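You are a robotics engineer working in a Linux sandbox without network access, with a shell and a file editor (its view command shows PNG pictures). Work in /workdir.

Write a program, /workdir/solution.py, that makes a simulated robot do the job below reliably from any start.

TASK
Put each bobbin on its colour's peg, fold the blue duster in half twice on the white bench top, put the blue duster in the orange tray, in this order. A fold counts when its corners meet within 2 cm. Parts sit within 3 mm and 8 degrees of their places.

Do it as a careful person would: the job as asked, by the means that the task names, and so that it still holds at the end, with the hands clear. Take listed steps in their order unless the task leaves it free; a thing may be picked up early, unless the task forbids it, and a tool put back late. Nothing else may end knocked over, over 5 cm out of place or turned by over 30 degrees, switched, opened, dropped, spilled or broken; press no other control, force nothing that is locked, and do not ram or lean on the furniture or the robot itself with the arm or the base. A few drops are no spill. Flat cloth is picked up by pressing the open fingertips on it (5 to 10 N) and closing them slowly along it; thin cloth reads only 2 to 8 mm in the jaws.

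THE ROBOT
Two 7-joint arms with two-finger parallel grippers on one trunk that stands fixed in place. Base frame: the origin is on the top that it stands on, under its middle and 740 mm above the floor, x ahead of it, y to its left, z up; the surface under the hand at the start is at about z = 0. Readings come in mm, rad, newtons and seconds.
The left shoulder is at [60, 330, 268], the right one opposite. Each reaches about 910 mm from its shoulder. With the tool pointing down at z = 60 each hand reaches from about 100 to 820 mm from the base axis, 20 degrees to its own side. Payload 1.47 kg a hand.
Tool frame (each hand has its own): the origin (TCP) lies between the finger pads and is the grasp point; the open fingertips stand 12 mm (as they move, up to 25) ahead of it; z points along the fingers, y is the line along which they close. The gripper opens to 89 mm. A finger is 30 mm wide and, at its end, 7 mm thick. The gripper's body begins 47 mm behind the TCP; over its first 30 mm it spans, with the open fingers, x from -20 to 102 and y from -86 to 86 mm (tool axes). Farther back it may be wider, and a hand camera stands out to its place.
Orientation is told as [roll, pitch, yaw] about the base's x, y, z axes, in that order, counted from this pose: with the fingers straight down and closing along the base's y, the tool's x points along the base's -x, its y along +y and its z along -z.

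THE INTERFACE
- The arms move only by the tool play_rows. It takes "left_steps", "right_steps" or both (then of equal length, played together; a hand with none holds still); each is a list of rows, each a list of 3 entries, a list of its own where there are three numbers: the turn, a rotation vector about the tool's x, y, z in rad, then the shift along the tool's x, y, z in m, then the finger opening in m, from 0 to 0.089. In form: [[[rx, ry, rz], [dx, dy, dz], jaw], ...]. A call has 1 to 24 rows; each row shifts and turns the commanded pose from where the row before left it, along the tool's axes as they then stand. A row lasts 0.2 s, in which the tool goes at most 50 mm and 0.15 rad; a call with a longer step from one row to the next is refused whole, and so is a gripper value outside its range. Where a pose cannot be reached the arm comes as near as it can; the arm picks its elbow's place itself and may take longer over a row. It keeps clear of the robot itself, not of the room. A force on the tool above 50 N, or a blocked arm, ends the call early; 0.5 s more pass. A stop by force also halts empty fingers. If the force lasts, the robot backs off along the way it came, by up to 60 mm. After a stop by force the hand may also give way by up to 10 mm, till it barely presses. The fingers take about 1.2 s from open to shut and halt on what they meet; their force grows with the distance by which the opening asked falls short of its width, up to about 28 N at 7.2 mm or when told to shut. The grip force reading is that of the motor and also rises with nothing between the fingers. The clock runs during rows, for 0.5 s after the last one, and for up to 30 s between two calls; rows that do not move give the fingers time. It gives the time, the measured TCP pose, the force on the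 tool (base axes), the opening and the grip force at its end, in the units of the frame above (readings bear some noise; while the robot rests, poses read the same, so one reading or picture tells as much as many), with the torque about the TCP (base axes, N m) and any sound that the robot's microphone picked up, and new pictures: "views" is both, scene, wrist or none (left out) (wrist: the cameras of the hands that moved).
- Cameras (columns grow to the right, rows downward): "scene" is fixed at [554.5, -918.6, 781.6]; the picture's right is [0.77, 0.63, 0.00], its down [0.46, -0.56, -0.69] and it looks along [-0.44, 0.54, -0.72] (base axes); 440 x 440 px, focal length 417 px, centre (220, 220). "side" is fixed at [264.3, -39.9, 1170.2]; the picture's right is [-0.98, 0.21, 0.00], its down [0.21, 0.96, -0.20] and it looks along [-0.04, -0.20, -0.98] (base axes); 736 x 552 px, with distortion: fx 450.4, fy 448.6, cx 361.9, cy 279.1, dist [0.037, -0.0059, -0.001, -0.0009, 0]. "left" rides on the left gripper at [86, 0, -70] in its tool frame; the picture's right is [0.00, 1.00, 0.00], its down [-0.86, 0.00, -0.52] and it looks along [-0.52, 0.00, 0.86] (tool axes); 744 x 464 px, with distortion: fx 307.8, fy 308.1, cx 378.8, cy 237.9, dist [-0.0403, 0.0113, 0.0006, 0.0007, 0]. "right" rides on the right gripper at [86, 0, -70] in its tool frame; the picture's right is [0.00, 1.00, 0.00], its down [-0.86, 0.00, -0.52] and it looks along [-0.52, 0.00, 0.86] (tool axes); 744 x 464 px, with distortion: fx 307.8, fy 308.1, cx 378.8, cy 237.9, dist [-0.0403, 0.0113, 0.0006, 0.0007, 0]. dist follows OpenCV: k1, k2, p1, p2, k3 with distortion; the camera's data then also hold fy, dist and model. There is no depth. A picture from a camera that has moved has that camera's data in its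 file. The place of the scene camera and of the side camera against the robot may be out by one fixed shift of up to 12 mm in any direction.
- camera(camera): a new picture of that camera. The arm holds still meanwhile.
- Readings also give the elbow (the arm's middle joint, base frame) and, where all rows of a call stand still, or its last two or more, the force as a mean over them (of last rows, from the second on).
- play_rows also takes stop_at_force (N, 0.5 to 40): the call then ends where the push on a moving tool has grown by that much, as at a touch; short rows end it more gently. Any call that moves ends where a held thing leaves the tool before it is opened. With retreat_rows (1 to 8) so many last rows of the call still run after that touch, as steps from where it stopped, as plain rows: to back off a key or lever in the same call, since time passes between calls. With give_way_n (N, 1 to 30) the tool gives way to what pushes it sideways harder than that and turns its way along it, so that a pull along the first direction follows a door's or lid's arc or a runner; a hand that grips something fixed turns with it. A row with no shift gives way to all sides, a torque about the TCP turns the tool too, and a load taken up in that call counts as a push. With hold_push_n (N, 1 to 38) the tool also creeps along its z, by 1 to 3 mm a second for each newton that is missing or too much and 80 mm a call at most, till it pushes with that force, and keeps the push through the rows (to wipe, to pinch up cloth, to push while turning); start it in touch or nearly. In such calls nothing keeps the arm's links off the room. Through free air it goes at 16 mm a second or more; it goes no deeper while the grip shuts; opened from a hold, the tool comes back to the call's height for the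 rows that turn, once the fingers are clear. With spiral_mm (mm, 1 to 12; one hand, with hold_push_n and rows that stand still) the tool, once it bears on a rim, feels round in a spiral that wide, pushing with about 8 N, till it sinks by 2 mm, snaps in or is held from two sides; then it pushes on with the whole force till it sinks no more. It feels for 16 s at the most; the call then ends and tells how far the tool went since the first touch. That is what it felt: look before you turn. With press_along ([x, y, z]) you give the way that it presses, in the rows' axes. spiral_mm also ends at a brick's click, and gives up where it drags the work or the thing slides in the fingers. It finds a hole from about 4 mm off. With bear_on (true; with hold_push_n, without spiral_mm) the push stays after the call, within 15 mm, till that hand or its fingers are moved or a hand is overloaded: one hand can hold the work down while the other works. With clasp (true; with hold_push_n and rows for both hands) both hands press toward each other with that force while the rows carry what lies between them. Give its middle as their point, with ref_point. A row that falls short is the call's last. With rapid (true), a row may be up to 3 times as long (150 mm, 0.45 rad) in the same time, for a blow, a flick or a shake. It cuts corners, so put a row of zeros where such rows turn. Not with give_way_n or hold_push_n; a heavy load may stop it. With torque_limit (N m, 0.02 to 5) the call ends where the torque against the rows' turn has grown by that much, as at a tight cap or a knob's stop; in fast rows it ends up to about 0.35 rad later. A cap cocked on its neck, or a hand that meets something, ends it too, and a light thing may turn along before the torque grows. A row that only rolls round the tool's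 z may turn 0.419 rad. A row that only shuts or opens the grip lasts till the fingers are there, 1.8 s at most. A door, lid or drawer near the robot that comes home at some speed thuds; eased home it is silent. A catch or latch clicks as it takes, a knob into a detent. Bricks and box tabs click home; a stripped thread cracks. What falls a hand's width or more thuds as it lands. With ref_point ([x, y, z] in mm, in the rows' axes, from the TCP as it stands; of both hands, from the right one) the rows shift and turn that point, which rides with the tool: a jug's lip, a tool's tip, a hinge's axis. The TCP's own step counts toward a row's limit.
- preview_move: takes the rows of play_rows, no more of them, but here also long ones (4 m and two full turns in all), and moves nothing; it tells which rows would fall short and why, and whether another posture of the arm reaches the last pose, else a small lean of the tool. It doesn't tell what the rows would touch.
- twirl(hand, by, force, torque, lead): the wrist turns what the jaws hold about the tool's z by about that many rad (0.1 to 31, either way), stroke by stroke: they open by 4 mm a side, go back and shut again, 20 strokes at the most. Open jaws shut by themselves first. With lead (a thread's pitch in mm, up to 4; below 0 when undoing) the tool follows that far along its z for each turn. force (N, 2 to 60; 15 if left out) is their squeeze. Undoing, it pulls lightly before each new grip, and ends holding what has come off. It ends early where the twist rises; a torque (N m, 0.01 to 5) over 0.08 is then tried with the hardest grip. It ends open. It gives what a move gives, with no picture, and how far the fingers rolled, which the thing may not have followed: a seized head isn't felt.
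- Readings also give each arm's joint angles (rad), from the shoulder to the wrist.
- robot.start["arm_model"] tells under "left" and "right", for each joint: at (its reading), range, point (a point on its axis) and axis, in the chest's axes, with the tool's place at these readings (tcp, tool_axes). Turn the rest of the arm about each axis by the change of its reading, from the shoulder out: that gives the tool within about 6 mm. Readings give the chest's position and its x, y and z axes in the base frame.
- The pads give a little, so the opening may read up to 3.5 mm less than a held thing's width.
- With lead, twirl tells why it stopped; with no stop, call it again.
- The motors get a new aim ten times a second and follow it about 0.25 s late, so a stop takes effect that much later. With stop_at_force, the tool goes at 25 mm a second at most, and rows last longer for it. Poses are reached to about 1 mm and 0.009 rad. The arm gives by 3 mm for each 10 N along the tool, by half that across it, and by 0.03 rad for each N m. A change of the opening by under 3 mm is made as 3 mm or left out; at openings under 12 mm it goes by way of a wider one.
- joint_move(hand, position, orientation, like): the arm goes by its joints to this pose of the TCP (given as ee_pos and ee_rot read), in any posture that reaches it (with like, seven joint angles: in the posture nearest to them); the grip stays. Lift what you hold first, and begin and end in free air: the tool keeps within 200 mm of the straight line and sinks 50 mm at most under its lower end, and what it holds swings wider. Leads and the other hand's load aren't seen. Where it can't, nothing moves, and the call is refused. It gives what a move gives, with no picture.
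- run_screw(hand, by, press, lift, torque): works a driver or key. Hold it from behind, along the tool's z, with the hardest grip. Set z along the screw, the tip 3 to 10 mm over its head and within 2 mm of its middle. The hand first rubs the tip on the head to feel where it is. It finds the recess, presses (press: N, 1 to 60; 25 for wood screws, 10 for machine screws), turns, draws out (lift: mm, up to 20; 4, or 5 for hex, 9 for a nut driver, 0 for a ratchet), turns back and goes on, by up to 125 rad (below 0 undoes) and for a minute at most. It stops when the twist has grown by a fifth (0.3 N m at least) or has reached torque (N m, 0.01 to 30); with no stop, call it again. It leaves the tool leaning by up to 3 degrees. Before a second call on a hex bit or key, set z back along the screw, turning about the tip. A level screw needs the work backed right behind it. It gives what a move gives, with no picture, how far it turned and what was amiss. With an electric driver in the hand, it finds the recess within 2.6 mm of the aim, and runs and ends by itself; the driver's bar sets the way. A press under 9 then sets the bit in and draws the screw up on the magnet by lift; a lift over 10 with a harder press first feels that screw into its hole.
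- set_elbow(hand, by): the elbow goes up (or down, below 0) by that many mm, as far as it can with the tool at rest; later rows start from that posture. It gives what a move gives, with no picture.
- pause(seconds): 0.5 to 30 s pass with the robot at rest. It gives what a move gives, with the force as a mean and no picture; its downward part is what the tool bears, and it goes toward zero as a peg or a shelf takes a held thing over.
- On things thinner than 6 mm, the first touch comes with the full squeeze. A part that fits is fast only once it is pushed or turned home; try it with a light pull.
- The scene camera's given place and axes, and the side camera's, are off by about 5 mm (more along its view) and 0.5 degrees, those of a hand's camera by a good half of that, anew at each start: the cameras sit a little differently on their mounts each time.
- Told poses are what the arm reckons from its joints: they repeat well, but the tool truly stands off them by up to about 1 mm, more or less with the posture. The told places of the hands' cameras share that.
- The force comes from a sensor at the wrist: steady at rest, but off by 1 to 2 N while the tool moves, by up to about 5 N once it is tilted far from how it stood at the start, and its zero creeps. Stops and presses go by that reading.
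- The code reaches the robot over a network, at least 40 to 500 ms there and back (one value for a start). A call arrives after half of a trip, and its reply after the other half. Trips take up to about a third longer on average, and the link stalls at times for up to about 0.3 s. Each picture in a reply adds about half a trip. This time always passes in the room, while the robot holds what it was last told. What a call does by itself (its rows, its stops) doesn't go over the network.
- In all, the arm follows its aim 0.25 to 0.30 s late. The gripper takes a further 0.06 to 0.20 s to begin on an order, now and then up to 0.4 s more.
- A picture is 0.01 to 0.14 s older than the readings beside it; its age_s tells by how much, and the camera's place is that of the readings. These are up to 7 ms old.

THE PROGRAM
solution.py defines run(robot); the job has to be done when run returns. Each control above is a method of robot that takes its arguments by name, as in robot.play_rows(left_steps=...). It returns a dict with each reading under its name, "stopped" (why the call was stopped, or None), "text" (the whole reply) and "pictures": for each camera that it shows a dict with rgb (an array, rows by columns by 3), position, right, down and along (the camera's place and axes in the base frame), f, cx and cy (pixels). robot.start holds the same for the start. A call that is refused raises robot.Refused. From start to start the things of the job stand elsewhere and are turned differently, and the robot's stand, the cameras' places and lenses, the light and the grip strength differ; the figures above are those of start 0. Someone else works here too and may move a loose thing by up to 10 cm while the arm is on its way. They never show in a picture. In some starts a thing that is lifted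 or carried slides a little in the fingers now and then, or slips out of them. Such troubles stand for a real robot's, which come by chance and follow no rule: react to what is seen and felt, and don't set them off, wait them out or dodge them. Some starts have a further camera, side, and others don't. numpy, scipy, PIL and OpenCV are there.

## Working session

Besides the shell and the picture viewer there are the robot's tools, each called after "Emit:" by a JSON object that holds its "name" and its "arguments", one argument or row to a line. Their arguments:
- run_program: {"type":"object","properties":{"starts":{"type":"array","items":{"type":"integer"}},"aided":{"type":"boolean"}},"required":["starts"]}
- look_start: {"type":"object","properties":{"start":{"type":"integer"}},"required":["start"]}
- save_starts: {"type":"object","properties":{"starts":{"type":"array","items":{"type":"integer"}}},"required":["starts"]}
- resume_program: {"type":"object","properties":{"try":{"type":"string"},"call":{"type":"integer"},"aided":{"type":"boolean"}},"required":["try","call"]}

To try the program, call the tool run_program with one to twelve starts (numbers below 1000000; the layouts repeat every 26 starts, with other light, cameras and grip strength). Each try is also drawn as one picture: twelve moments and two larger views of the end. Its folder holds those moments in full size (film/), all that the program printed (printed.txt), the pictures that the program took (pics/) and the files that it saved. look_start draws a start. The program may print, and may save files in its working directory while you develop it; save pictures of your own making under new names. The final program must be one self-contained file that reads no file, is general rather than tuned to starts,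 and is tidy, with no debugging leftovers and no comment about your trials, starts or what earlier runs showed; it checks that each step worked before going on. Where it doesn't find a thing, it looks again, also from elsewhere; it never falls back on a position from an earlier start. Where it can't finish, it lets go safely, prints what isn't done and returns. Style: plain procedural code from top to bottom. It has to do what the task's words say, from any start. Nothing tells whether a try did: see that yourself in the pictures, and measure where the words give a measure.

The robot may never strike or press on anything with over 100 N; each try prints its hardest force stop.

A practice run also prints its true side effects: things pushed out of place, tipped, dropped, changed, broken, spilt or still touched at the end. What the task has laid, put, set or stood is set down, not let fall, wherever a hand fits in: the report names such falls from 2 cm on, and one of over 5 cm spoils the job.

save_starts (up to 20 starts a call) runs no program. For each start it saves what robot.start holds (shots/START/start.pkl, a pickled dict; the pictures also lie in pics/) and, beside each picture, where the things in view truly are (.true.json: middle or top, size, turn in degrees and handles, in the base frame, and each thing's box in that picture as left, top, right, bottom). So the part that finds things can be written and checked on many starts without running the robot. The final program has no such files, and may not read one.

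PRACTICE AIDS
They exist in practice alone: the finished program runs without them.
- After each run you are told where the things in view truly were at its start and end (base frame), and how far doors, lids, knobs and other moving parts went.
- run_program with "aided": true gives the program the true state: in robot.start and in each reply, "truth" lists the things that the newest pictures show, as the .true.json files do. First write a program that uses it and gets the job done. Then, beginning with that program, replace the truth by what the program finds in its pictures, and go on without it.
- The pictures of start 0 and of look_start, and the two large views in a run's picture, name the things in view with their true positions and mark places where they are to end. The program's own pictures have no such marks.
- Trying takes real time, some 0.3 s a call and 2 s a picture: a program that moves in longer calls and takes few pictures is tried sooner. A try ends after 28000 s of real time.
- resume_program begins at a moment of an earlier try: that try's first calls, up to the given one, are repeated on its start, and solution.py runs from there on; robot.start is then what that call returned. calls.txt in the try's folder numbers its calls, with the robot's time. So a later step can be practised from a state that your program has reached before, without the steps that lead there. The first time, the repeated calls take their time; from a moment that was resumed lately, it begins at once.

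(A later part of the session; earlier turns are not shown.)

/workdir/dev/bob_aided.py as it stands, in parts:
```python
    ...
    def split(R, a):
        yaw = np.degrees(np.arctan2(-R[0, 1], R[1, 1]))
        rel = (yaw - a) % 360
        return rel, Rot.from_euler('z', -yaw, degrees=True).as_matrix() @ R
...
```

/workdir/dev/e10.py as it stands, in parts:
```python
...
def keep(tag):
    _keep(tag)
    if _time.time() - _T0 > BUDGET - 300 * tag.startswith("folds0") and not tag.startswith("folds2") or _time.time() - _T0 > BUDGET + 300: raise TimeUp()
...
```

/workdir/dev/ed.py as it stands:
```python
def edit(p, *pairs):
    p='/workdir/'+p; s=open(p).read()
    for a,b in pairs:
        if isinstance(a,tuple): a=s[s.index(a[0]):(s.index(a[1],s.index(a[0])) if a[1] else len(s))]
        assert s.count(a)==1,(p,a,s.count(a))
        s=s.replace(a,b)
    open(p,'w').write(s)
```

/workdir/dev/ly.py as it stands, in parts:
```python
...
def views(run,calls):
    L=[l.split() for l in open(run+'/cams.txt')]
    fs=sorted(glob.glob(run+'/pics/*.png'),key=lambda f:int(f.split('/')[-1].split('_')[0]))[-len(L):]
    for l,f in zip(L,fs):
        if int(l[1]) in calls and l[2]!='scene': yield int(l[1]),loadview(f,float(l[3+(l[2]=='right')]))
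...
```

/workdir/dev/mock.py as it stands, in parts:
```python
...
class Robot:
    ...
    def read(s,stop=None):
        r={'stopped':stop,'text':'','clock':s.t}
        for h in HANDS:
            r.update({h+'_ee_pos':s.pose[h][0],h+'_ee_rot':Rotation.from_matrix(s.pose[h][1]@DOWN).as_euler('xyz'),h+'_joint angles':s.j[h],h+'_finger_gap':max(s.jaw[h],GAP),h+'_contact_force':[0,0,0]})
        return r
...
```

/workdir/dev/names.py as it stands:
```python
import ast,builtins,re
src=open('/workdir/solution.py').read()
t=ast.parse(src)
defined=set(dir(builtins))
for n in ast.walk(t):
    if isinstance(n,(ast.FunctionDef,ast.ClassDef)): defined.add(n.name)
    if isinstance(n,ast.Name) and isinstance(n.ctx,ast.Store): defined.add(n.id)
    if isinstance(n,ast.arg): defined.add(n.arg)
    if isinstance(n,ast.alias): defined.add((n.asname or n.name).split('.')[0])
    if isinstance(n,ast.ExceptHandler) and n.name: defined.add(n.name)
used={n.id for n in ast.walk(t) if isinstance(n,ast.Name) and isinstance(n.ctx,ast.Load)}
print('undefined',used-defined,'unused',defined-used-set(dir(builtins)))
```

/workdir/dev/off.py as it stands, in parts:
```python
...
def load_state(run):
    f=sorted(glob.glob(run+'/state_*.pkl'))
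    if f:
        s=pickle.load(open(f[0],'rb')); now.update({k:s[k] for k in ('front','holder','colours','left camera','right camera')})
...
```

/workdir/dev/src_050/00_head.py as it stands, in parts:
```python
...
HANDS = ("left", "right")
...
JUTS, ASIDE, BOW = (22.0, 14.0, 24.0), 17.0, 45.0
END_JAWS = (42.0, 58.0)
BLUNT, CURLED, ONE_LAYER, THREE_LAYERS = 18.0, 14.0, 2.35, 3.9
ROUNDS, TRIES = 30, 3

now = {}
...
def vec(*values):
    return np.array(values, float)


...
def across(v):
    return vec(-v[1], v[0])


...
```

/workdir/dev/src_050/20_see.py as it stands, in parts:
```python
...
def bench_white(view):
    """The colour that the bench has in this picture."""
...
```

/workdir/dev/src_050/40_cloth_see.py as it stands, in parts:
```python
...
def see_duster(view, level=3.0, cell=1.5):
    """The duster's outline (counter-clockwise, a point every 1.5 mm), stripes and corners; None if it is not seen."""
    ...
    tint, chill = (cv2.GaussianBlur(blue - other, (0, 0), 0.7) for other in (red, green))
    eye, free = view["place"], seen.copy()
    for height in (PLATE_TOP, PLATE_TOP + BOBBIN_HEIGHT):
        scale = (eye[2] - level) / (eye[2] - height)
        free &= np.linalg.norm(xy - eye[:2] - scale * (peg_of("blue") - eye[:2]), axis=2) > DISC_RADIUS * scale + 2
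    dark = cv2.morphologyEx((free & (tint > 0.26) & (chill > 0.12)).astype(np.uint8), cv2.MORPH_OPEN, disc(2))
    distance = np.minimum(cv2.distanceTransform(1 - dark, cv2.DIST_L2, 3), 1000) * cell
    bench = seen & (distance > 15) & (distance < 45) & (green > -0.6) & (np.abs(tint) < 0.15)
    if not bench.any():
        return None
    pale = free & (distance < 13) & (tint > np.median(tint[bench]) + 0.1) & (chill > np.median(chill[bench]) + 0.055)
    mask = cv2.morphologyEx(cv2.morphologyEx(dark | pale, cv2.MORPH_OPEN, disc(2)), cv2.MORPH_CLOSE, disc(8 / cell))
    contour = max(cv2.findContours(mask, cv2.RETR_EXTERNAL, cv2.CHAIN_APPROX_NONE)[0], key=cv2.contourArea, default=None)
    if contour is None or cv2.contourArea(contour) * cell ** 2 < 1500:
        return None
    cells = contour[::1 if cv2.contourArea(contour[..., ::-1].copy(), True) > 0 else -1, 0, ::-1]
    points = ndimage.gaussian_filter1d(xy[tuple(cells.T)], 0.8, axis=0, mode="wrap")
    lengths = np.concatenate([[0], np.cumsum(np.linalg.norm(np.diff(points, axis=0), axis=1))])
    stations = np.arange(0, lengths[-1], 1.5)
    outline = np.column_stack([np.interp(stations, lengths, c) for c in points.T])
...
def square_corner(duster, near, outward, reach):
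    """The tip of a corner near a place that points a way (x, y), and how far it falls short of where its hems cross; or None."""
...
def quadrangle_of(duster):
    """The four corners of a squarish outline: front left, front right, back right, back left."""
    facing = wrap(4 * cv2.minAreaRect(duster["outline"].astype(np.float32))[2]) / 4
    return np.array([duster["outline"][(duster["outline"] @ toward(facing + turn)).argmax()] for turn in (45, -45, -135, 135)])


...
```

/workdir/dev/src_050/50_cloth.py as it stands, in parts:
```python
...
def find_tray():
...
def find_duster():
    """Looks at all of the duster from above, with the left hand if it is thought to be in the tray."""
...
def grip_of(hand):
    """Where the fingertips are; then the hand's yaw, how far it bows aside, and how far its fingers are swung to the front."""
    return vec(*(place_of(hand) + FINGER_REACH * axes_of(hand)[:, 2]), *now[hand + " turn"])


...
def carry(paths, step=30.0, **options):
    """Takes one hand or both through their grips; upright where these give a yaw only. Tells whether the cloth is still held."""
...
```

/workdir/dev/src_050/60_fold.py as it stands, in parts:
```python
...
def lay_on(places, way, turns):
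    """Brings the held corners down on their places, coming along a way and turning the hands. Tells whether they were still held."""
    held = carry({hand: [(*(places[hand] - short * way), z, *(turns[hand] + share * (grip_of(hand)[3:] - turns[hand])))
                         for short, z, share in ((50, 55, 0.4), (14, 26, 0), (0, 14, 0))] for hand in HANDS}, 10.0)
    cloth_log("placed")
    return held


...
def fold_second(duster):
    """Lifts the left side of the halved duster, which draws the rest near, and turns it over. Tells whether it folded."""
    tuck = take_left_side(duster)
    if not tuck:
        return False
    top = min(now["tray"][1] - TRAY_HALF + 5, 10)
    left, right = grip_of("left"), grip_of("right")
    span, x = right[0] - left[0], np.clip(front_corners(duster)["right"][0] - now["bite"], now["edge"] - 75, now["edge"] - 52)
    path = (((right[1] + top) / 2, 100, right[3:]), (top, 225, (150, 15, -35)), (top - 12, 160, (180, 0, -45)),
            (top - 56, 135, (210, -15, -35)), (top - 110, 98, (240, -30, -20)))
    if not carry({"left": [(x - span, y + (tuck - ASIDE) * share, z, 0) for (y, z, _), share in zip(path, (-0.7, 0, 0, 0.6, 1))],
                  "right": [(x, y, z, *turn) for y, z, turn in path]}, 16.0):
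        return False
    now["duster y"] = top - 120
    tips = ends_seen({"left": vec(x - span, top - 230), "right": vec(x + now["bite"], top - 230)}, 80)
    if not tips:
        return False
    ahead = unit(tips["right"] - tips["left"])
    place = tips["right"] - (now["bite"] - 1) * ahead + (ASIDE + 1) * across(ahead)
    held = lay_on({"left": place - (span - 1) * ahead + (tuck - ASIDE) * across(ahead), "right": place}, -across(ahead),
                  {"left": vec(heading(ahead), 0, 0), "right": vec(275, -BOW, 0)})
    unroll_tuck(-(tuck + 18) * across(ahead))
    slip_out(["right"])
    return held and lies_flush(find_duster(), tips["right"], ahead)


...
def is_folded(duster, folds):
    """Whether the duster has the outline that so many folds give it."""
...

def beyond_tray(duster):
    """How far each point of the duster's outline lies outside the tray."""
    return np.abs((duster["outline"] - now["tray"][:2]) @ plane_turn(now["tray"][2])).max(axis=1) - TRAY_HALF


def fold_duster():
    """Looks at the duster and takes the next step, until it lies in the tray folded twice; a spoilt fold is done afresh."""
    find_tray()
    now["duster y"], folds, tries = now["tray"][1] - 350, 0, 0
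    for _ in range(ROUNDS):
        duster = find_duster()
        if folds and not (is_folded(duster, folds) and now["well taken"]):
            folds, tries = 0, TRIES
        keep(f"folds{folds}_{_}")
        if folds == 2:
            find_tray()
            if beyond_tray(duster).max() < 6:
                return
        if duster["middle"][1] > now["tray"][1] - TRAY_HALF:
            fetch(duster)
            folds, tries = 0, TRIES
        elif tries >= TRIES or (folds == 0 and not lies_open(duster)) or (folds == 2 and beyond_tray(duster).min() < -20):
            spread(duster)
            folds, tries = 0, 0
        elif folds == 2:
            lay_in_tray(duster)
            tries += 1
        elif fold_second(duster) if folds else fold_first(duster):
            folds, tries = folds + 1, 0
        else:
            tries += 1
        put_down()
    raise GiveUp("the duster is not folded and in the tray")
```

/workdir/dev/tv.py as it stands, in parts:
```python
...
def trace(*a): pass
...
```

```bash
cd /workdir; cat $(ls -d runs/05* | tail -1)/log.txt | cut -c1-200
cat > dev/fe.py <<'E'
exec(open('/workdir/dev/ly.py').read().split("if __name__")[0])
for run,cs in (('050_start166',(416,432)),('050_start170',(488,505))):
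    load_state('/workdir/runs/'+run)
    for c,view in views('/workdir/runs/'+run,cs):
        d=see_duster(view); print(run,c,bench_white(view),d and (d['area'],d['middle']))
E
python3 dev/fe.py; grep -n "def bench_white" -A14 src/20_see.py
```

```text
[484|1|c0] RESTORED folds1_3 438.00 483.90
[484|1|c0] turns [362.3 -30.2   6.8   0.    0.    0. ] [513.4 -48.   12.7  80.   45.    0. ] 0.11
[484|2|c1]    cloth start ((529, -36, 27), (459, -411, 14), (459, -416, 1), (528, -35, 25)) 0.49 top 27 l=[362, -30, 7]/12.1 r=[513, -48, 13]/3.2
[492|39|c5] ends 510.55 {left: ([ 297.9 -217. ], 2.99), right: ([ 488.9 -214.3], 5.10)}
[492|41|c6]    cloth ends ((456, -114, 154), (488, -208, 13), (489, -215, 1), (451, -119, 155)) 0.26 top 155 l=[295, -80, 139]/12.1 r=[447, -100, 140]/3.2
[494|54|c8]    cloth lay 50 98 ((480, -158, 111), (488, -208, 13), (489, -215, 1), (478, -166, 111)) 0.26 top 111 l=[316, -129, 98]/12.1 r=[468, -147, 98]/3.2
[496|66|c10]    cloth lay 12 58 ((481, -193, 70), (488, -208, 13), (489, -215, 1), (480, -202, 70)) 0.25 top 70 l=[318, -167, 59]/12.1 r=[467, -185, 57]/3.2
[498|72|c12]    cloth lay 0 36 ((482, -205, 49), (488, -208, 13), (489, -215, 1), (481, -214, 49)) 0.25 top 49 l=[318, -179, 36]/12.1 r=[467, -197, 36]/3.2
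[499|79|c14]    cloth lay 0 14 ((482, -205, 27), (489, -208, 13), (489, -214, 1), (481, -213, 27)) 0.25 top 32 l=[317, -178, 15]/12.1 r=[467, -196, 14]/3.2
[506|106|c18]    cloth unrolled ((482, -205, 27), (489, -208, 13), (489, -214, 1), (481, -213, 27)) 0.26 top 32 l=[318, -33, 98]/24.8 r=[467, -196, 14]/3.2
[511|117|c22]    cloth left ((489, -220, 6), (491, -212, 6), (489, -214, 1), (489, -218, 8)) 0.26 top 28 l=[318, -34, 98]/24.8 r=[492, -285, 142]/30.4
[511|117|c22] SPREAD (8, 8)
050_start166 416 [145. 126. 109.] None
050_start166 432 [160. 139. 120.] None
050_start170 488 [92. 87. 77.] None
050_start170 505 [91. 86. 76.] None
67:def bench_white(view):
68-    """The colour that the bench has in this picture."""
69-    if "white" not in view:
70-        colours, seen = sample(view, grid((-150, -900), (now["front"] - 20, 700), 12.0), 0)
71-        colours = np.vstack([colours[seen], vec(150, 150, 150)])
72-        lightest = np.median(colours[colours.min(axis=1) >= np.percentile(colours.min(axis=1), 85)], axis=0)
73-        view["white"] = np.median(np.vstack([colours[is_bare(colours / (lightest + 1))], lightest]), axis=0)
74-    return view["white"]
75-
76-
77-def balanced(view, colours):
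78-    """Colours against the bench's, which becomes (1, 1, 1)."""
79-    return colours / bench_white(view).astype(np.float32)
80-
81-
```

```bash
cd /workdir && cat > /tmp/ed1.py <<'E'
exec(open('dev/ed.py').read())
edit('src/40_cloth_see.py',
 ('''    if not bench.any():
        return None
    pale = free & (distance < 13) & (tint > np.median(tint[bench]) + 0.1) & (chill > np.median(chill[bench]) + 0.055)
''','''    bare_tint, bare_chill = (np.median(shade[bench]) if bench.any() else 0.0 for shade in (tint, chill))
    pale = free & (distance < 13) & (tint > bare_tint + 0.1) & (chill > bare_chill + 0.055)
'''))
edit('src/60_fold.py',
 ('''    """Brings the held corners down on their places, coming along a way and turning the hands. Tells whether they were still held."""
    held = carry({hand: [(*(places[hand] - short * way), z, *(turns[hand] + share * (grip_of(hand)[3:] - turns[hand])))
                         for short, z, share in ((50, 55, 0.4), (14, 26, 0), (0, 14, 0))] for hand in HANDS}, 10.0)
''','''    """Brings the held corners down on their places, steeply so as not to drag what lies below. Tells whether they were still held."""
    height = grip_of("right")[2]
    stations = ((50, 0.68 * height, 0.4), (12, 0.38 * height, 0), (0, 0.23 * height, 0), (0, 14, 0))
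    held = carry({hand: [(*(places[hand] - short * way), z, *(turns[hand] + share * (grip_of(hand)[3:] - turns[hand])))
                         for short, z, share in stations] for hand in HANDS}, 10.0)
'''),
 ('''(top - 12, 160, (180, 0, -45)),
            (top - 56, 135, (210, -15, -35)), (top - 110, 98, (240, -30, -20)))''','''(top - 12, 190, (180, 0, -45)),
            (top - 56, 172, (210, -15, -35)), (top - 110, 133, (240, -30, -20)))'''),
 ('(now["bite"] - 1) * ahead + (ASIDE + 1) * across(ahead)','(now["bite"] + 3) * ahead + (ASIDE + 1) * across(ahead)'),
 ('''def beyond_tray(duster):''','''def corners_meet(duster):
    """Whether the four corners of the twice folded duster show as one sharp corner, not as steps."""
    corner = square_corner(duster, quadrangle_of(duster)[1], vec(1, -1), 20)
    trace("meet", corner)
    return corner is None or corner[1] < STEPPED


def beyond_tray(duster):'''),
 (('''    for _ in range(ROUNDS):''','''        if duster["middle"][1] > now'''),'''    for _ in range(ROUNDS):
        duster = find_duster()
        if folds and not (is_folded(duster, folds) and now["well taken"]):
            folds, tries = 0, TRIES
        keep(f"folds{folds}_{_}")
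        if folds == 2:
            find_tray()
            if beyond_tray(duster).max() < 6 and corners_meet(duster):
                return
        if now["reading"]["clock"] > TIME_LIMIT - 150 * (2 - folds):
            break
'''))
edit('src/00_head.py',
 ('BLUNT, CURLED, ONE_LAYER, THREE_LAYERS = 18.0, 14.0, 2.35, 3.9','BLUNT, CURLED, STEPPED = 18.0, 14.0, 6.0\nONE_LAYER, THREE_LAYERS = 2.35, 3.9'),
 ('ROUNDS, TRIES = 30, 3','ROUNDS, TRIES, TIME_LIMIT = 40, 3, 2350.0'))
E
cat dev/ed.py; python3 /tmp/ed1.py; sed -n '/^def fold_duster/,$p' src/60_fold.py; python3 dev/fe.py; python3 dev/tv.py bench | cut -c1-100
```

```text
def edit(p, *pairs):
    p='/workdir/'+p; s=open(p).read()
    for a,b in pairs:
        if isinstance(a,tuple): a=s[s.index(a[0]):(s.index(a[1],s.index(a[0])) if a[1] else len(s))]
        assert s.count(a)==1,(p,a,s.count(a))
        s=s.replace(a,b)
    open(p,'w').write(s)
def fold_duster():
    """Looks at the duster and takes the next step, until it lies in the tray folded twice; a spoilt fold is done afresh."""
    find_tray()
    now["duster y"], folds, tries = now["tray"][1] - 350, 0, 0
    for _ in range(ROUNDS):
        duster = find_duster()
        if folds and not (is_folded(duster, folds) and now["well taken"]):
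            folds, tries = 0, TRIES
        keep(f"folds{folds}_{_}")
        if folds == 2:
            find_tray()
            if beyond_tray(duster).max() < 6 and corners_meet(duster):
                return
        if now["reading"]["clock"] > TIME_LIMIT - 150 * (2 - folds):
            break
        if duster["middle"][1] > now["tray"][1] - TRAY_HALF:
            fetch(duster)
            folds, tries = 0, TRIES
        elif tries >= TRIES or (folds == 0 and not lies_open(duster)) or (folds == 2 and beyond_tray(duster).min() < -20):
            spread(duster)
            folds, tries = 0, 0
        elif folds == 2:
            lay_in_tray(duster)
            tries += 1
        elif fold_second(duster) if folds else fold_first(duster):
            folds, tries = folds + 1, 0
        else:
            tries += 1
        put_down()
    raise GiveUp("the duster is not folded and in the tray")
050_start166 416 [145. 126. 109.] (35954.5023042683, array([305.2 , 274.14]))
050_start166 432 [160. 139. 120.] (35355.53808028693, array([322.22, 275.67]))
050_start170 488 [92. 87. 77.] (35528.579751298006, array([323.84, 177.66]))
050_start170 505 [91. 86. 76.] (35198.36475760263, array([324.96, 177.38]))
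6 050_start174 324 [-1. -1.  1.  9.] 3.8 0.83 1.063
7 049_start133 464 [-1. -3.  3.  7.] 5.2 0.65 1.073
7 049_start151 375 [-0. -2.  3.  5.] 4.4 0.9 1.075
8 049_start154 320 [ -2.   2. -14.  -1.] 6.5 0.69 1.039
8 050_start165 465 [-1.  2.  1.  6.] 3.0 0.94 1.07
8 050_start166 354 [1. 0. 0. 8.] 5.5 0.66 1.063
9 /042_start70 343 [ 2. -2. -3.  8.] 2.9 0.73 1.046
12 049_start136 731 [ 0. -9.  3.  2.] 8.6 0.4 1.049
15 050_start160 355 [-0. -0.  3.  7.] 6.2 0.39 1.073
16 /042_start62 317 [  7.  -6. -12.   9.] 4.8 0.7 1.055
16 050_start160 673 [-2. -1.  3.  9.] 5.7 0.81 1.058
16 050_start170 348 [ 2. -2.  3.  5.] 6.0 0.5 1.068
18 049_start136 386 [-9. 13.  3.  6.] 11.6 0.02 1.091
19 050_start170 418 [-4. -3.  3.  5.] 10.1 None 1.052
21 /042_start60 323 [ 6. -3.  6.  7.] 4.7 0.35 1.079
22 050_start152 464 [ 2. -1.  3.  7.] 7.9 0.06 1.075
23 050_start170 379 [-7. -5.  3.  6.] 13.6 None 1.053
24 050_start158 390 [-5.  3.  3.  7.] 10.2 0.0 1.084
25 /042_start54 311 [ -9.  -3. -19.   6.] 6.1 0.06 0.97
25 /042_start69 350 [-15.  -1. -15.   6.] 13.3 0.0 0.988
25 049_start150 502 [2. 3. 1. 9.] 3.5 0.96 1.074
25 050_start164 380 [ 2. -4.  1.  7.] 11.2 0.01 1.079
30 050_start174 663 [-0.  2. -1. 12.] 9.1 0.04 1.077
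35 050_start163 477 [-11.  16.   1.  12.] 12.7 None 1.107
36 050_start163 516 [-11.  17.   2.   9.] 13.2 None 1.11
```

```bash
cd /workdir && sed -i 's/return corner is None or corner\[1\] < STEPPED/return corner is not None and corner[1] < STEPPED/' src/60_fold.py && (timeout 200 python3 dev/mock.py 0 5 4 24 2>&1 | tail -30 | cut -c1-200); python3 build.py final && python3 dev/names.py; grep -n "trace\|cloth_log\|keep(\|truth\|open(" solution.py | head; rm -rf dev/src_055; cp -r src dev/src_055
```

```text
layout 0 450.0 125.0 y -270.0
  fold1 True 52 [295. -45.   0.] [80. 45.  0.]
    ends r 10 [408, -23, 180]
  fold2 True 58 [0. 0. 0.] [275. -45.   0.]
  tray None 50 [280. -45.  20.] [80. 45. 20.]
layout 5 500.0 175.0 y -220.0
  fold1 True 54 [305. -45.   0.] [80. 45.  0.]
    ends r 9 [458, 2, 180]
  fold2 True 60 [0. 0. 0.] [275. -45.   0.]
  tray None 50 [295. -45.  20.] [80. 45. 20.]
layout 4 500.0 275.0 y -120.0
  fold1 True 52 [280. -45.   0.] [80. 45.  0.]
  fold2 True 59 [0. 0. 0.] [275. -45.   0.]
  tray None 52 [295. -45.  20.] [80. 45. 20.]
layout 24 500.0 475.0 y 136.0
  fold1 True 56 [280. -45.   0.] [80. 45.  0.]
  fold2 True 59 [0. 0. 0.] [275. -45.   0.]
  tray None 54 [295. -45.  20.] [80. 45. 20.]
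1842 lines
undefined set() unused {'_', 'run'}
132:        twist = sine if np.trace(tool.T @ axes) > 2 else tool @ turn_between(tool, axes)
1641:def lies_open(duster):
1799:        elif tries >= TRIES or (folds == 0 and not lies_open(duster)) or (folds == 2 and beyond_tray(duster).min() < -20):
```

```bash
cd /workdir && cat dev/mock.py | cut -c1-220
```

```text
exec(open('/workdir/dev/off.py').read())
np.set_printoptions(precision=0)
worst={}; notes=[]
def cloth_log(tag,duster=None,scene=False):
    low=[f'{k[0]} {v[0]:.0f} {v[1]}' for k,v in worst.items() if v[0]<LIM]; worst.clear()
    if low or notes: print('   ',tag,*low,*notes[:2]); notes.clear()
def keep(t): pass
def trace(*a): pass
st=pickle.load(open('/workdir/shots/0/start.pkl','rb'))
class Robot:
    class Refused(Exception): pass
    def __init__(s):
        s.start=st; s.j={h:np.array(st[h+'_joint angles']) for h in HANDS}; s.jaw={h:89. for h in HANDS}
        s.pose={h:forward(h,s.j[h])[:2] for h in HANDS}; s.t=0
    def read(s,stop=None):
        r={'stopped':stop,'text':'','clock':s.t}
        for h in HANDS:
            r.update({h+'_ee_pos':s.pose[h][0],h+'_ee_rot':Rotation.from_matrix(s.pose[h][1]@DOWN).as_euler('xyz'),h+'_joint angles':s.j[h],h+'_finger_gap':max(s.jaw[h],GAP),h+'_contact_force':[0,0,0]})
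        return r
    def set_elbow(s,**k): return s.read()
    def pause(s,seconds): s.t+=seconds; return s.read()
    def preview_move(s,**k): return s.read()
    def joint_move(s,hand,position,orientation,like):
        s.j[hand]=np.array(like); s.pose[hand]=forward(hand,s.j[hand])[:2]; s.t+=2; return s.read()
    def play_rows(s,**k):
        s.t+=0.7
        for i in range(len(k.get('left_steps') or k['right_steps'])):
            s.t+=0.2; stop=None
            for h in HANDS:
                if h+'_steps' not in k: continue
                r,d,jaw=k[h+'_steps'][i]; p,R=s.pose[h]
                assert norm(d)<=0.05 and norm(r)<=0.15 and 0<=jaw<=0.089,(r,d,jaw)
                s.pose[h]=(p+R@d*1000,R@Rotation.from_rotvec(r).as_matrix()); s.jaw[h]=jaw*1000
                j=inverse(h,*s.pose[h],s.j[h])
                if j is None: notes.append(f'UNREACH {h} {s.pose[h][0]} {s.j[h].round(2).tolist()}')
                else: s.j[h]=j
                if j is not None and j[5]<0.25 and not any('WRIST '+h in n for n in notes): notes.append(f'WRIST {h} {s.pose[h][0]} {s.j[h].round(2).tolist()}')
                c=clearance(h,s.j[h],arm_balls(other_hand(h),s.j[other_hand(h)]))
                if c<worst.get(h,(999,))[0]: worst[h]=(c,s.pose[h][0].round().astype(int).tolist())
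                if 'stop_at_force' in k and s.pose[h][0][2]<29 and s.pose[h][1][2,2]<-0.9: stop='touch'
            if stop: return s.read(stop)
        return s.read()
def ends_seen(tips,reach): cloth_log('ends'); now['curled']=False; return tips
def see_tray(v): return None
def look(h): pass
def find_duster(): return None
def lies_flush(*a): return True
def quadrangle_of(d): return d
rect=lambda x0,x1,y0,y1:np.array([(x1,y1),(x1,y0),(x0,y0),(x0,y1)],float)
LIM=12; GAP=2
for layout in map(int,sys.argv[1:]):
    T=truth(layout); FRONT=round(T['cloth tray']['top'][0]+190,-1); TY=T['cloth tray']['top'][1]; h=T['bobbin holder']
    robot=Robot(); begin(robot); now['reading']=robot.read()
    now.update(front=FRONT+2,edge=FRONT+10,holder=vec(*h['centre'][:2],h['yaw']),tray=vec(FRONT-190,TY,0),colours=list(COLOURS))
    def ready():
        park('left'); view=travel('right',vec(FRONT-70,np.clip(now['duster y'],-800,150),350),pointing(180)); worst.clear()
    y=now['duster y']=beside_tray(0); print('layout',layout,FRONT,TY,'y',y); ready(); t=robot.t; GAP=float(os.environ.get('GAP',2))
    print('  fold1',fold_first(rect(FRONT-300,FRONT-40,y-192,y+192)),round(robot.t-t),now['left turn'],now['right turn']); y=now['duster y']; ready(); t=robot.t
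    GAP=3.5; y+=float(os.environ.get("DY",0)); print("  fold2",fold_second(rect(FRONT-230,FRONT-40,y-192,y+192)),round(robot.t-t),now['left turn'],now['right turn']); y=now['duster y']; ready(); t=robot.t
    GAP=4.5; print('  tray',lay_in_tray(rect(FRONT-230,FRONT-40,y-95,y+95)),round(robot.t-t),now['left turn'],now['right turn'])
```

Emit:
{"name": "run_program", "arguments": {
  "starts": [182,185,186,188,191,193,195,197,199,202,204,206],
  "aided": false
}}

```text
start 182: the program ran to its end; ended at 1752 s after 876 calls; force stops 0; side effects: none; picture: runs/055_start182/film.png
truly, at the start (base frame, mm): bobbin holder middle [61.0, -539.0, 24.0], turned 91.0 degrees; red wire bobbin middle [277.0, -560.0, 23.0], turned 75.0 degrees; white wire bobbin middle [372.0, -533.0, 23.0], turned -3.0 degrees; green wire bobbin middle [383.0, -600.0, 23.0], turned 54.0 degrees; blue wire bobbin middle [393.0, -397.0, 23.0], turned 12.0 degrees; black wire bobbin middle [303.0, -465.0, 23.0], turned -161.0 degrees; yellow wire bobbin middle [320.0, -702.0, 23.0], turned 135.0 degrees; blue duster middle [256.0, -197.0, 19.0], its own corners [[223.0, -225.0, 1.0], [145.0, -143.0, 1.0], [313.0, -187.0, 1.0], [335.0, -333.0, 1.0]], 29% lying open; white bench top top [110.0, -260.0, 0.0], turned 90.0 degrees; cloth tray top [260.0, 125.0, 4.0], turned 90.0 degrees; orange tray middle [260.0, 125.0, 14.0], turned 90.0 degrees
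truly, at the end (base frame, mm): bobbin holder middle [61.0, -539.0, 24.0], turned 91.0 degrees; red wire bobbin middle [96.0, -607.0, 33.0], turned 40.0 degrees; white wire bobbin middle [95.0, -538.0, 33.0], turned -49.0 degrees; green wire bobbin middle [94.0, -471.0, 33.0], turned 19.0 degrees; blue wire bobbin middle [28.0, -608.0, 33.0], turned -74.0 degrees; black wire bobbin middle [27.0, -540.0, 33.0], turned 139.0 degrees; yellow wire bobbin middle [26.0, -472.0, 33.0], turned 86.0 degrees; blue duster middle [289.0, 120.0, 11.0], its own corners [[363.0, 27.0, 11.0], [378.0, 33.0, 18.0], [371.0, 28.0, 8.0], [369.0, 34.0, 9.0]], 25% lying open; white bench top top [110.0, -260.0, 0.0], turned 90.0 degrees; cloth tray top [260.0, 125.0, 4.0], turned 90.0 degrees; orange tray middle [260.0, 125.0, 14.0], turned 90.0 degrees
Done: the bobbins are on their pegs, and the duster lies in the tray, folded twice.

start 185: the program ran to its end; ended at 1092 s after 521 calls; force stops 0; side effects: none; picture: runs/055_start185/film.png
truly, at the start (base frame, mm): bobbin holder middle [25.0, -517.0, 24.0], turned 52.0 degrees; red wire bobbin middle [247.0, -567.0, 23.0], turned 81.0 degrees; white wire bobbin middle [378.0, -569.0, 23.0], turned 68.0 degrees; green wire bobbin middle [387.0, -497.0, 23.0], turned -112.0 degrees; blue wire bobbin middle [331.0, -741.0, 23.0], turned 96.0 degrees; black wire bobbin middle [280.0, -463.0, 23.0], turned -143.0 degrees; yellow wire bobbin middle [339.0, -669.0, 23.0], turned -1.0 degrees; blue duster middle [302.0, -249.0, 20.0], its own corners [[279.0, -280.0, 1.0], [196.0, -205.0, 1.0], [386.0, -241.0, 1.0], [389.0, -383.0, 1.0]], 25% lying open; white bench top top [110.0, -260.0, 0.0], turned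 90.0 degrees; cloth tray top [260.0, 125.0, 4.0], turned 90.0 degrees; orange tray middle [260.0, 125.0, 14.0], turned 90.0 degrees
truly, at the end (base frame, mm): bobbin holder middle [25.0, -517.0, 24.0], turned 52.0 degrees; red wire bobbin middle [10.0, -591.0, 33.0], turned 32.0 degrees; white wire bobbin middle [52.0, -538.0, 33.0], turned 13.0 degrees; green wire bobbin middle [94.0, -485.0, 33.0], turned -107.0 degrees; blue wire bobbin middle [-43.0, -549.0, 33.0], turned 37.0 degrees; black wire bobbin middle [-1.0, -496.0, 33.0], turned 138.0 degrees; yellow wire bobbin middle [41.0, -442.0, 33.0], turned -50.0 degrees; blue duster middle [270.0, 121.0, 8.0], its own corners [[364.0, 44.0, 7.0], [365.0, 43.0, 5.0], [361.0, 22.0, 14.0], [366.0, 45.0, 9.0]], 27% lying open; white bench top top [110.0, -260.0, 0.0], turned 90.0 degrees; cloth tray top [260.0, 125.0, 4.0], turned 90.0 degrees; orange tray middle [260.0, 125.0, 14.0], turned 90.0 degrees
Done: the bobbins are on their pegs, and the duster lies in the tray, folded twice.

start 186: the program ran to its end; ended at 2096 s after 995 calls; force stops 0; side effects: none; picture: runs/055_start186/film.png
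truly, at the start (base frame, mm): bobbin holder middle [160.0, -516.0, 24.0], turned -129.0 degrees; red wire bobbin middle [328.0, -571.0, 23.0], turned -82.0 degrees; white wire bobbin middle [347.0, -631.0, 23.0], turned -179.0 degrees; green wire bobbin middle [414.0, -568.0, 23.0], turned 57.0 degrees; blue wire bobbin middle [273.0, -268.0, 23.0], turned 21.0 degrees; black wire bobbin middle [392.0, -347.0, 23.0], turned 103.0 degrees; yellow wire bobbin middle [460.0, -298.0, 23.0], turned -175.0 degrees; blue duster middle [353.0, -66.0, 20.0], its own corners [[337.0, -98.0, 1.0], [237.0, -42.0, 1.0], [439.0, -57.0, 1.0], [414.0, -201.0, 5.0]], 24% lying open; white bench top top [160.0, -110.0, 0.0], turned 90.0 degrees; cloth tray top [310.0, 275.0, 4.0], turned 90.0 degrees
truly, at the end (base frame, mm): bobbin holder middle [160.0, -516.0, 24.0], turned -129.0 degrees; red wire bobbin middle [177.0, -442.0, 33.0], turned -79.0 degrees; white wire bobbin middle [134.0, -494.0, 33.0], turned 161.0 degrees; green wire bobbin middle [91.0, -546.0, 33.0], turned 9.0 degrees; blue wire bobbin middle [229.0, -484.0, 33.0], turned -33.0 degrees; black wire bobbin middle [186.0, -538.0, 33.0], turned 46.0 degrees; yellow wire bobbin middle [144.0, -590.0, 33.0], turned 108.0 degrees; blue duster middle [303.0, -123.0, 4.0], its own corners [[442.0, -313.0, 9.0], [455.0, 51.0, 13.0], [242.0, 65.0, 3.0], [246.0, -285.0, 2.0]], 74% lying open; white bench top top [160.0, -110.0, 0.0], turned 90.0 degrees; cloth tray top [310.0, 275.0, 4.0], turned 90.0 degrees; orange tray middle [310.0, 275.0, 14.0], turned 90.0 degrees
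Stopped, as the duster is not folded and in the tray. Not done: the duster folded twice and in the tray

start 188: the program ran to its end; ended at 974 s after 471 calls; force stops 0; side effects: none; picture: runs/055_start188/film.png
truly, at the start (base frame, mm): bobbin holder middle [65.0, -575.0, 24.0], turned -81.0 degrees; red wire bobbin middle [318.0, -352.0, 23.0], turned 164.0 degrees; white wire bobbin middle [199.0, -453.0, 23.0], turned 115.0 degrees; green wire bobbin middle [412.0, -632.0, 23.0], turned 101.0 degrees; blue wire bobbin middle [197.0, -535.0, 23.0], turned -91.0 degrees; black wire bobbin middle [240.0, -322.0, 23.0], turned -150.0 degrees; yellow wire bobbin middle [413.0, -450.0, 23.0], turned 79.0 degrees; blue duster middle [370.0, -168.0, 22.0], its own corners [[358.0, -209.0, 1.0], [272.0, -123.0, 1.0], [432.0, -167.0, 1.0], [373.0, -247.0, 14.0]], 21% lying open; white bench top top [160.0, -210.0, 0.0], turned 90.0 degrees; cloth tray top [310.0, 175.0, 4.0], turned 90.0 degrees; orange tray middle [310.0, 175.0, 14.0], turned 90.0 degrees
truly, at the end (base frame, mm): bobbin holder middle [65.0, -575.0, 24.0], turned -80.0 degrees; red wire bobbin middle [21.0, -514.0, 33.0], turned 66.0 degrees; white wire bobbin middle [31.0, -581.0, 33.0], turned 60.0 degrees; green wire bobbin middle [43.0, -648.0, 33.0], turned 49.0 degrees; blue wire bobbin middle [87.0, -502.0, 33.0], turned -116.0 degrees; black wire bobbin middle [98.0, -570.0, 33.0], turned 112.0 degrees; yellow wire bobbin middle [109.0, -637.0, 33.0], turned 17.0 degrees; blue duster middle [319.0, 175.0, 9.0], its own corners [[402.0, 86.0, 8.0], [410.0, 83.0, 5.0], [410.0, 80.0, 10.0], [406.0, 82.0, 5.0]], 25% lying open; white bench top top [160.0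, -210.0, 0.0], turned 90.0 degrees; cloth tray top [310.0, 175.0, 4.0], turned 90.0 degrees; orange tray middle [310.0, 175.0, 14.0], turned 90.0 degrees
Done: the bobbins are on their pegs, and the duster lies in the tray, folded twice.

start 191: the program ran to its end; ended at 2349 s after 1104 calls; force stops 0; side effects: none; picture: runs/055_start191/film.png
truly, at the start (base frame, mm): bobbin holder middle [64.0, -642.0, 24.0], turned 82.0 degrees; red wire bobbin middle [318.0, -804.0, 23.0], turned 108.0 degrees; white wire bobbin middle [279.0, -614.0, 23.0], turned 81.0 degrees; green wire bobbin middle [196.0, -484.0, 23.0], turned -12.0 degrees; blue wire bobbin middle [445.0, -698.0, 23.0], turned -126.0 degrees; black wire bobbin middle [209.0, -621.0, 23.0], turned 84.0 degrees; yellow wire bobbin middle [353.0, -479.0, 23.0], turned 96.0 degrees; blue duster middle [237.0, -256.0, 19.0], its own corners [[209.0, -275.0, 1.0], [154.0, -181.0, 1.0], [303.0, -281.0, 1.0], [219.0, -400.0, 1.0]], 25% lying open; white bench top top [110.0, -260.0, 0.0], turned 90.0 degrees; cloth tray top [260.0, 125.0, 4.0], turned 90.0 degrees; orange tray middle [260.0, 125.0, 14.0], turned 90.0 degrees
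truly, at the end (base frame, mm): bobbin holder middle [65.0, -640.0, 24.0], turned 81.0 degrees; red wire bobbin middle [88.0, -713.0, 33.0], turned 82.0 degrees; white wire bobbin middle [99.0, -645.0, 33.0], turned 49.0 degrees; green wire bobbin middle [109.0, -579.0, 33.0], turned -46.0 degrees; blue wire bobbin middle [21.0, -703.0, 33.0], turned -178.0 degrees; black wire bobbin middle [31.0, -636.0, 33.0], turned 21.0 degrees; yellow wire bobbin middle [42.0, -568.0, 33.0], turned 67.0 degrees; blue duster middle [226.0, -247.0, 8.0], its own corners [[269.0, -53.0, 17.0], [430.0, -386.0, 5.0], [202.0, -451.0, 1.0], [200.0, -101.0, 8.0]], 59% lying open; white bench top top [110.0, -260.0, 0.0], turned 90.0 degrees; cloth tray top [260.0, 125.0, 4.0], turned 90.0 degrees
Stopped, as the duster is not folded and in the tray. Not done: the duster folded twice and in the tray

start 193: the program ran to its end; ended at 1650 s after 834 calls; force stops 0; side effects: none; picture: runs/055_start193/film.png
truly, at the start (base frame, mm): bobbin holder middle [225.0, -561.0, 24.0], turned -120.0 degrees; red wire bobbin middle [206.0, -213.0, 23.0], turned -19.0 degrees; white wire bobbin middle [433.0, -327.0, 23.0], turned -70.0 degrees; green wire bobbin middle [466.0, -480.0, 23.0], turned -24.0 degrees; blue wire bobbin middle [292.0, -388.0, 23.0], turned 125.0 degrees; black wire bobbin middle [329.0, -310.0, 23.0], turned 125.0 degrees; yellow wire bobbin middle [451.0, -582.0, 23.0], turned 40.0 degrees; blue duster middle [326.0, -79.0, 21.0], its own corners [[310.0, -102.0, 1.0], [213.0, -52.0, 8.0], [370.0, -63.0, 1.0], [417.0, -200.0, 17.0]], 24% lying open; white bench top top [160.0, -110.0, 0.0], turned 90.0 degrees; cloth tray top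 [310.0, 275.0, 4.0], turned 90.0 degrees
truly, at the end (base frame, mm): bobbin holder middle [225.0, -561.0, 24.0], turned -120.0 degrees; red wire bobbin middle [230.0, -485.0, 33.0], turned -100.0 degrees; white wire bobbin middle [196.0, -544.0, 33.0], turned -128.0 degrees; green wire bobbin middle [162.0, -603.0, 33.0], turned -73.0 degrees; blue wire bobbin middle [288.0, -520.0, 33.0], turned 70.0 degrees; black wire bobbin middle [255.0, -578.0, 33.0], turned 70.0 degrees; yellow wire bobbin middle [220.0, -636.0, 33.0], turned 10.0 degrees; blue duster middle [317.0, 274.0, 8.0], its own corners [[411.0, 184.0, 22.0], [409.0, 187.0, 18.0], [413.0, 186.0, 14.0], [409.0, 184.0, 13.0]], 25% lying open; white bench top top [160.0, -110.0, 0.0], turned 90.0 degrees; cloth tray top [310.0, 275.0, 4.0], turned 90.0 degrees; orange tray middle [310.0, 275.0, 14.0], turned 90.0 degrees
Done: the bobbins are on their pegs, and the duster lies in the tray, folded twice.

start 195: the program ran to its end; ended at 2224 s after 1132 calls; force stops 0; side effects: none; picture: runs/055_start195/film.png
truly, at the start (base frame, mm): bobbin holder middle [93.0, -564.0, 24.0], turned 70.0 degrees; red wire bobbin middle [482.0, -590.0, 23.0], turned -25.0 degrees; white wire bobbin middle [253.0, -508.0, 23.0], turned 116.0 degrees; green wire bobbin middle [369.0, -569.0, 23.0], turned 22.0 degrees; blue wire bobbin middle [482.0, -434.0, 23.0], turned 170.0 degrees; black wire bobbin middle [262.0, -649.0, 23.0], turned -6.0 degrees; yellow wire bobbin middle [226.0, -396.0, 23.0], turned 150.0 degrees; blue duster middle [277.0, -180.0, 22.0], its own corners [[239.0, -203.0, 1.0], [188.0, -95.0, 4.0], [335.0, -181.0, 1.0], [278.0, -333.0, 1.0]], 23%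 lying open; white bench top top [160.0, -210.0, 0.0], turned 90.0 degrees; cloth tray top [310.0, 175.0, 4.0], turned 90.0 degrees; orange tray middle [310.0, 175.0, 14.0], turned 90.0 degrees
truly, at the end (base frame, mm): bobbin holder middle [93.0, -564.0, 24.0], turned 70.0 degrees; red wire bobbin middle [102.0, -639.0, 33.0], turned -75.0 degrees; white wire bobbin middle [125.0, -575.0, 33.0], turned 84.0 degrees; green wire bobbin middle [149.0, -511.0, 33.0], turned -5.0 degrees; blue wire bobbin middle [38.0, -616.0, 33.0], turned 90.0 degrees; black wire bobbin middle [62.0, -552.0, 33.0], turned -38.0 degrees; yellow wire bobbin middle [85.0, -488.0, 33.0], turned 90.0 degrees; blue duster middle [335.0, -164.0, 20.0], its own corners [[411.0, -144.0, 1.0], [423.0, -251.0, 5.0], [424.0, -187.0, 5.0], [414.0, -182.0, 4.0]], 16% lying open; white bench top top [160.0, -210.0, 0.0], turned 90.0 degrees; cloth tray top [310.0, 175.0, 4.0], turned 90.0 degrees
Stopped, as the duster is not folded and in the tray. Not done: the duster folded twice and in the tray

start 197: the program ran to its end; ended at 1678 s after 887 calls; force stops 0; side effects: none; picture: runs/055_start197/film.png
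truly, at the start (base frame, mm): bobbin holder middle [37.0, -172.0, 24.0], turned 177.0 degrees; red wire bobbin middle [450.0, -150.0, 23.0], turned 56.0 degrees; white wire bobbin middle [348.0, -174.0, 23.0], turned -65.0 degrees; green wire bobbin middle [463.0, -498.0, 23.0], turned -85.0 degrees; blue wire bobbin middle [262.0, -433.0, 23.0], turned -79.0 degrees; black wire bobbin middle [283.0, -312.0, 23.0], turned -74.0 degrees; yellow wire bobbin middle [371.0, -435.0, 23.0], turned 89.0 degrees; blue duster middle [350.0, 18.0, 22.0], its own corners [[341.0, -5.0, 1.0], [232.0, 32.0, 8.0], [376.0, 26.0, 20.0], [421.0, -102.0, 1.0]], 21% lying open; white bench top top [160.0, -10.0, 0.0], turned 90.0 degrees; cloth tray top [310.0, 375.0, 4.0], turned 90.0 degrees
truly, at the end (base frame, mm): bobbin holder middle [36.0, -172.0, 24.0], turned 177.0 degrees; red wire bobbin middle [106.0, -141.0, 33.0], turned 109.0 degrees; white wire bobbin middle [38.0, -137.0, 33.0], turned -42.0 degrees; green wire bobbin middle [-31.0, -134.0, 33.0], turned 83.0 degrees; blue wire bobbin middle [102.0, -208.0, 33.0], turned 35.0 degrees; black wire bobbin middle [34.0, -205.0, 33.0], turned 24.0 degrees; yellow wire bobbin middle [-34.0, -202.0, 33.0], turned -126.0 degrees; blue duster middle [330.0, 375.0, 8.0], its own corners [[424.0, 273.0, 5.0], [425.0, 294.0, 6.0], [426.0, 299.0, 5.0], [419.0, 276.0, 20.0]], 27% lying open; white bench top top [160.0, -10.0, 0.0], turned 90.0 degrees; cloth tray top [310.0, 375.0, 4.0], turned 90.0 degrees; orange tray middle [310.0, 375.0, 14.0], turned 90.0 degrees
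Done: the bobbins are on their pegs, and the duster lies in the tray, folded twice.

start 199: the program ran to its end; ended at 2081 s after 1104 calls; force stops 0; side effects: none; picture: runs/055_start199/film.png
truly, at the start (base frame, mm): bobbin holder middle [167.0, -542.0, 24.0], turned 75.0 degrees; red wire bobbin middle [317.0, -590.0, 23.0], turned 86.0 degrees; white wire bobbin middle [398.0, -742.0, 23.0], turned 107.0 degrees; green wire bobbin middle [357.0, -512.0, 23.0], turned 164.0 degrees; blue wire bobbin middle [434.0, -622.0, 23.0], turned -110.0 degrees; black wire bobbin middle [437.0, -508.0, 23.0], turned -92.0 degrees; yellow wire bobbin middle [447.0, -398.0, 23.0], turned 25.0 degrees; blue duster middle [325.0, -198.0, 20.0], its own corners [[295.0, -214.0, 1.0], [251.0, -109.0, 1.0], [366.0, -202.0, 1.0], [287.0, -307.0, 5.0]], 25% lying open; white bench top top [160.0, -210.0, 0.0], turned 90.0 degrees; cloth tray top [310.0, 175.0, 4.0], turned 90.0 degrees; orange tray middle [310.0, 175.0, 14.0], turned 90.0 degrees
truly, at the end (base frame, mm): bobbin holder middle [168.0, -542.0, 24.0], turned 74.0 degrees; red wire bobbin middle [183.0, -616.0, 33.0], turned 62.0 degrees; white wire bobbin middle [201.0, -550.0, 33.0], turned 100.0 degrees; green wire bobbin middle [219.0, -485.0, 33.0], turned 151.0 degrees; blue wire bobbin middle [117.0, -598.0, 33.0], turned -150.0 degrees; black wire bobbin middle [135.0, -533.0, 33.0], turned -137.0 degrees; yellow wire bobbin middle [154.0, -467.0, 33.0], turned -21.0 degrees; blue duster middle [334.0, -216.0, 5.0], its own corners [[459.0, -28.0, 4.0], [345.0, -37.0, 13.0], [345.0, -406.0, 10.0], [435.0, -396.0, 1.0]], 49% lying open; white bench top top [160.0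, -210.0, 0.0], turned 90.0 degrees; cloth tray top [310.0, 175.0, 4.0], turned 90.0 degrees
Stopped, as the duster is not folded and in the tray. Not done: the duster folded twice and in the tray

start 202: the program ran to its end; ended at 1318 s after 676 calls; force stops 0; side effects: none; picture: runs/055_start202/film.png
truly, at the start (base frame, mm): bobbin holder middle [53.0, -534.0, 24.0], turned 19.0 degrees; red wire bobbin middle [399.0, -339.0, 23.0], turned 170.0 degrees; white wire bobbin middle [321.0, -576.0, 23.0], turned -77.0 degrees; green wire bobbin middle [395.0, -538.0, 23.0], turned -20.0 degrees; blue wire bobbin middle [373.0, -459.0, 23.0], turned 87.0 degrees; black wire bobbin middle [228.0, -489.0, 23.0], turned -27.0 degrees; yellow wire bobbin middle [279.0, -701.0, 23.0], turned -55.0 degrees; blue duster middle [287.0, -224.0, 21.0], its own corners [[247.0, -254.0, 4.0], [201.0, -145.0, 2.0], [365.0, -256.0, 1.0], [353.0, -367.0, 1.0]], 26% lying open; white bench top top [110.0, -260.0, 0.0], turned 90.0 degrees; cloth tray top [260.0, 125.0, 4.0], turned 90.0 degrees; orange tray middle [260.0, 125.0, 14.0], turned 90.0 degrees
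truly, at the end (base frame, mm): bobbin holder middle [56.0, -532.0, 24.0], turned 18.0 degrees; red wire bobbin middle [1.0, -586.0, 33.0], turned 69.0 degrees; white wire bobbin middle [66.0, -564.0, 33.0], turned -139.0 degrees; green wire bobbin middle [131.0, -543.0, 33.0], turned -60.0 degrees; blue wire bobbin middle [-20.0, -520.0, 33.0], turned -8.0 degrees; black wire bobbin middle [45.0, -500.0, 33.0], turned -81.0 degrees; yellow wire bobbin middle [110.0, -479.0, 33.0], turned -69.0 degrees; blue duster middle [266.0, 119.0, 9.0], its own corners [[353.0, 16.0, 16.0], [362.0, 37.0, 5.0], [358.0, 36.0, 6.0], [356.0, 40.0, 8.0]], 26% lying open; white bench top top [110.0, -260.0, 0.0], turned 90.0 degrees; cloth tray top [260.0, 125.0, 4.0], turned 90.0 degrees; orange tray middle [260.0, 125.0, 14.0], turned 90.0 degrees
Done: the bobbins are on their pegs, and the duster lies in the tray, folded twice.

start 204: the program ran to its end; ended at 839 s after 472 calls; force stops 0; side effects: none; picture: runs/055_start204/film.png
truly, at the start (base frame, mm): bobbin holder middle [85.0, -573.0, 24.0], turned -124.0 degrees; red wire bobbin middle [313.0, -521.0, 23.0], turned 109.0 degrees; white wire bobbin middle [447.0, -532.0, 23.0], turned 90.0 degrees; green wire bobbin middle [170.0, -367.0, 23.0], turned -73.0 degrees; blue wire bobbin middle [449.0, -712.0, 23.0], turned -104.0 degrees; black wire bobbin middle [392.0, -593.0, 23.0], turned 82.0 degrees; yellow wire bobbin middle [460.0, -636.0, 23.0], turned -7.0 degrees; blue duster middle [344.0, -152.0, 21.0], its own corners [[330.0, -182.0, 1.0], [218.0, -113.0, 1.0], [418.0, -135.0, 1.0], [458.0, -275.0, 9.0]], 24% lying open; white bench top top [160.0, -210.0, 0.0],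 turned 90.0 degrees; cloth tray top [310.0, 175.0, 4.0], turned 90.0 degrees; orange tray middle [310.0, 175.0, 14.0], turned 90.0 degrees
truly, at the end (base frame, mm): bobbin holder middle [87.0, -565.0, 24.0], turned -124.0 degrees; red wire bobbin middle [97.0, -490.0, 33.0], turned 67.0 degrees; white wire bobbin middle [60.0, -547.0, 33.0], turned 28.0 degrees; green wire bobbin middle [21.0, -603.0, 33.0], turned -153.0 degrees; blue wire bobbin middle [154.0, -528.0, 33.0], turned -123.0 degrees; black wire bobbin middle [116.0, -585.0, 33.0], turned 13.0 degrees; yellow wire bobbin middle [78.0, -640.0, 33.0], turned -42.0 degrees; blue duster middle [309.0, 167.0, 8.0], its own corners [[409.0, 91.0, 6.0], [411.0, 77.0, 5.0], [396.0, 75.0, 7.0], [408.0, 93.0, 5.0]], 26% lying open; white bench top top [160.0, -210.0, 0.0], turned 90.0 degrees; cloth tray top [310.0, 175.0, 4.0], turned 90.0 degrees; orange tray middle [310.0, 175.0, 14.0], turned 90.0 degrees
Done: the bobbins are on their pegs, and the duster lies in the tray, folded twice.

start 206: the program ran to its end; ended at 2099 s after 1116 calls; force stops 0; side effects: none; picture: runs/055_start206/film.png
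truly, at the start (base frame, mm): bobbin holder middle [188.0, -115.0, 24.0], turned -6.0 degrees; red wire bobbin middle [442.0, -328.0, 23.0], turned -144.0 degrees; white wire bobbin middle [371.0, -118.0, 23.0], turned -110.0 degrees; green wire bobbin middle [221.0, -339.0, 23.0], turned -69.0 degrees; blue wire bobbin middle [316.0, -249.0, 23.0], turned 134.0 degrees; black wire bobbin middle [409.0, -201.0, 23.0], turned -172.0 degrees; yellow wire bobbin middle [318.0, -343.0, 23.0], turned -85.0 degrees; blue duster middle [355.0, 122.0, 21.0], its own corners [[334.0, 92.0, 1.0], [254.0, 175.0, 1.0], [418.0, 119.0, 1.0], [441.0, -18.0, 9.0]], 24% lying open; white bench top top [160.0, 90.0, 0.0], turned 90.0 degrees; cloth tray top [310.0, 475.0, 4.0], turned 90.0 degrees; orange tray middle [310.0, 475.0, 14.0], turned 90.0 degrees
truly, at the end (base frame, mm): bobbin holder middle [188.0, -115.0, 24.0], turned -6.0 degrees; red wire bobbin middle [117.0, -142.0, 33.0], turned -72.0 degrees; white wire bobbin middle [184.0, -149.0, 33.0], turned -90.0 degrees; green wire bobbin middle [252.0, -157.0, 33.0], turned 6.0 degrees; blue wire bobbin middle [124.0, -74.0, 33.0], turned -167.0 degrees; black wire bobbin middle [192.0, -82.0, 33.0], turned -130.0 degrees; yellow wire bobbin middle [260.0, -89.0, 33.0], turned -31.0 degrees; blue duster middle [301.0, 154.0, 4.0], its own corners [[242.0, 13.0, 8.0], [427.0, 11.0, 1.0], [469.0, 347.0, 1.0], [236.0, 315.0, 14.0]], 70% lying open; white bench top top [160.0, 90.0, 0.0], turned 90.0 degrees; cloth tray top [314.0, 486.0, 4.0], turned 89.0 degrees; orange tray middle [314.0, 486.0, 14.0], turned 89.0 degrees
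Stopped, as the duster is not folded and in the tray. Not done: the duster folded twice and in the tray
```

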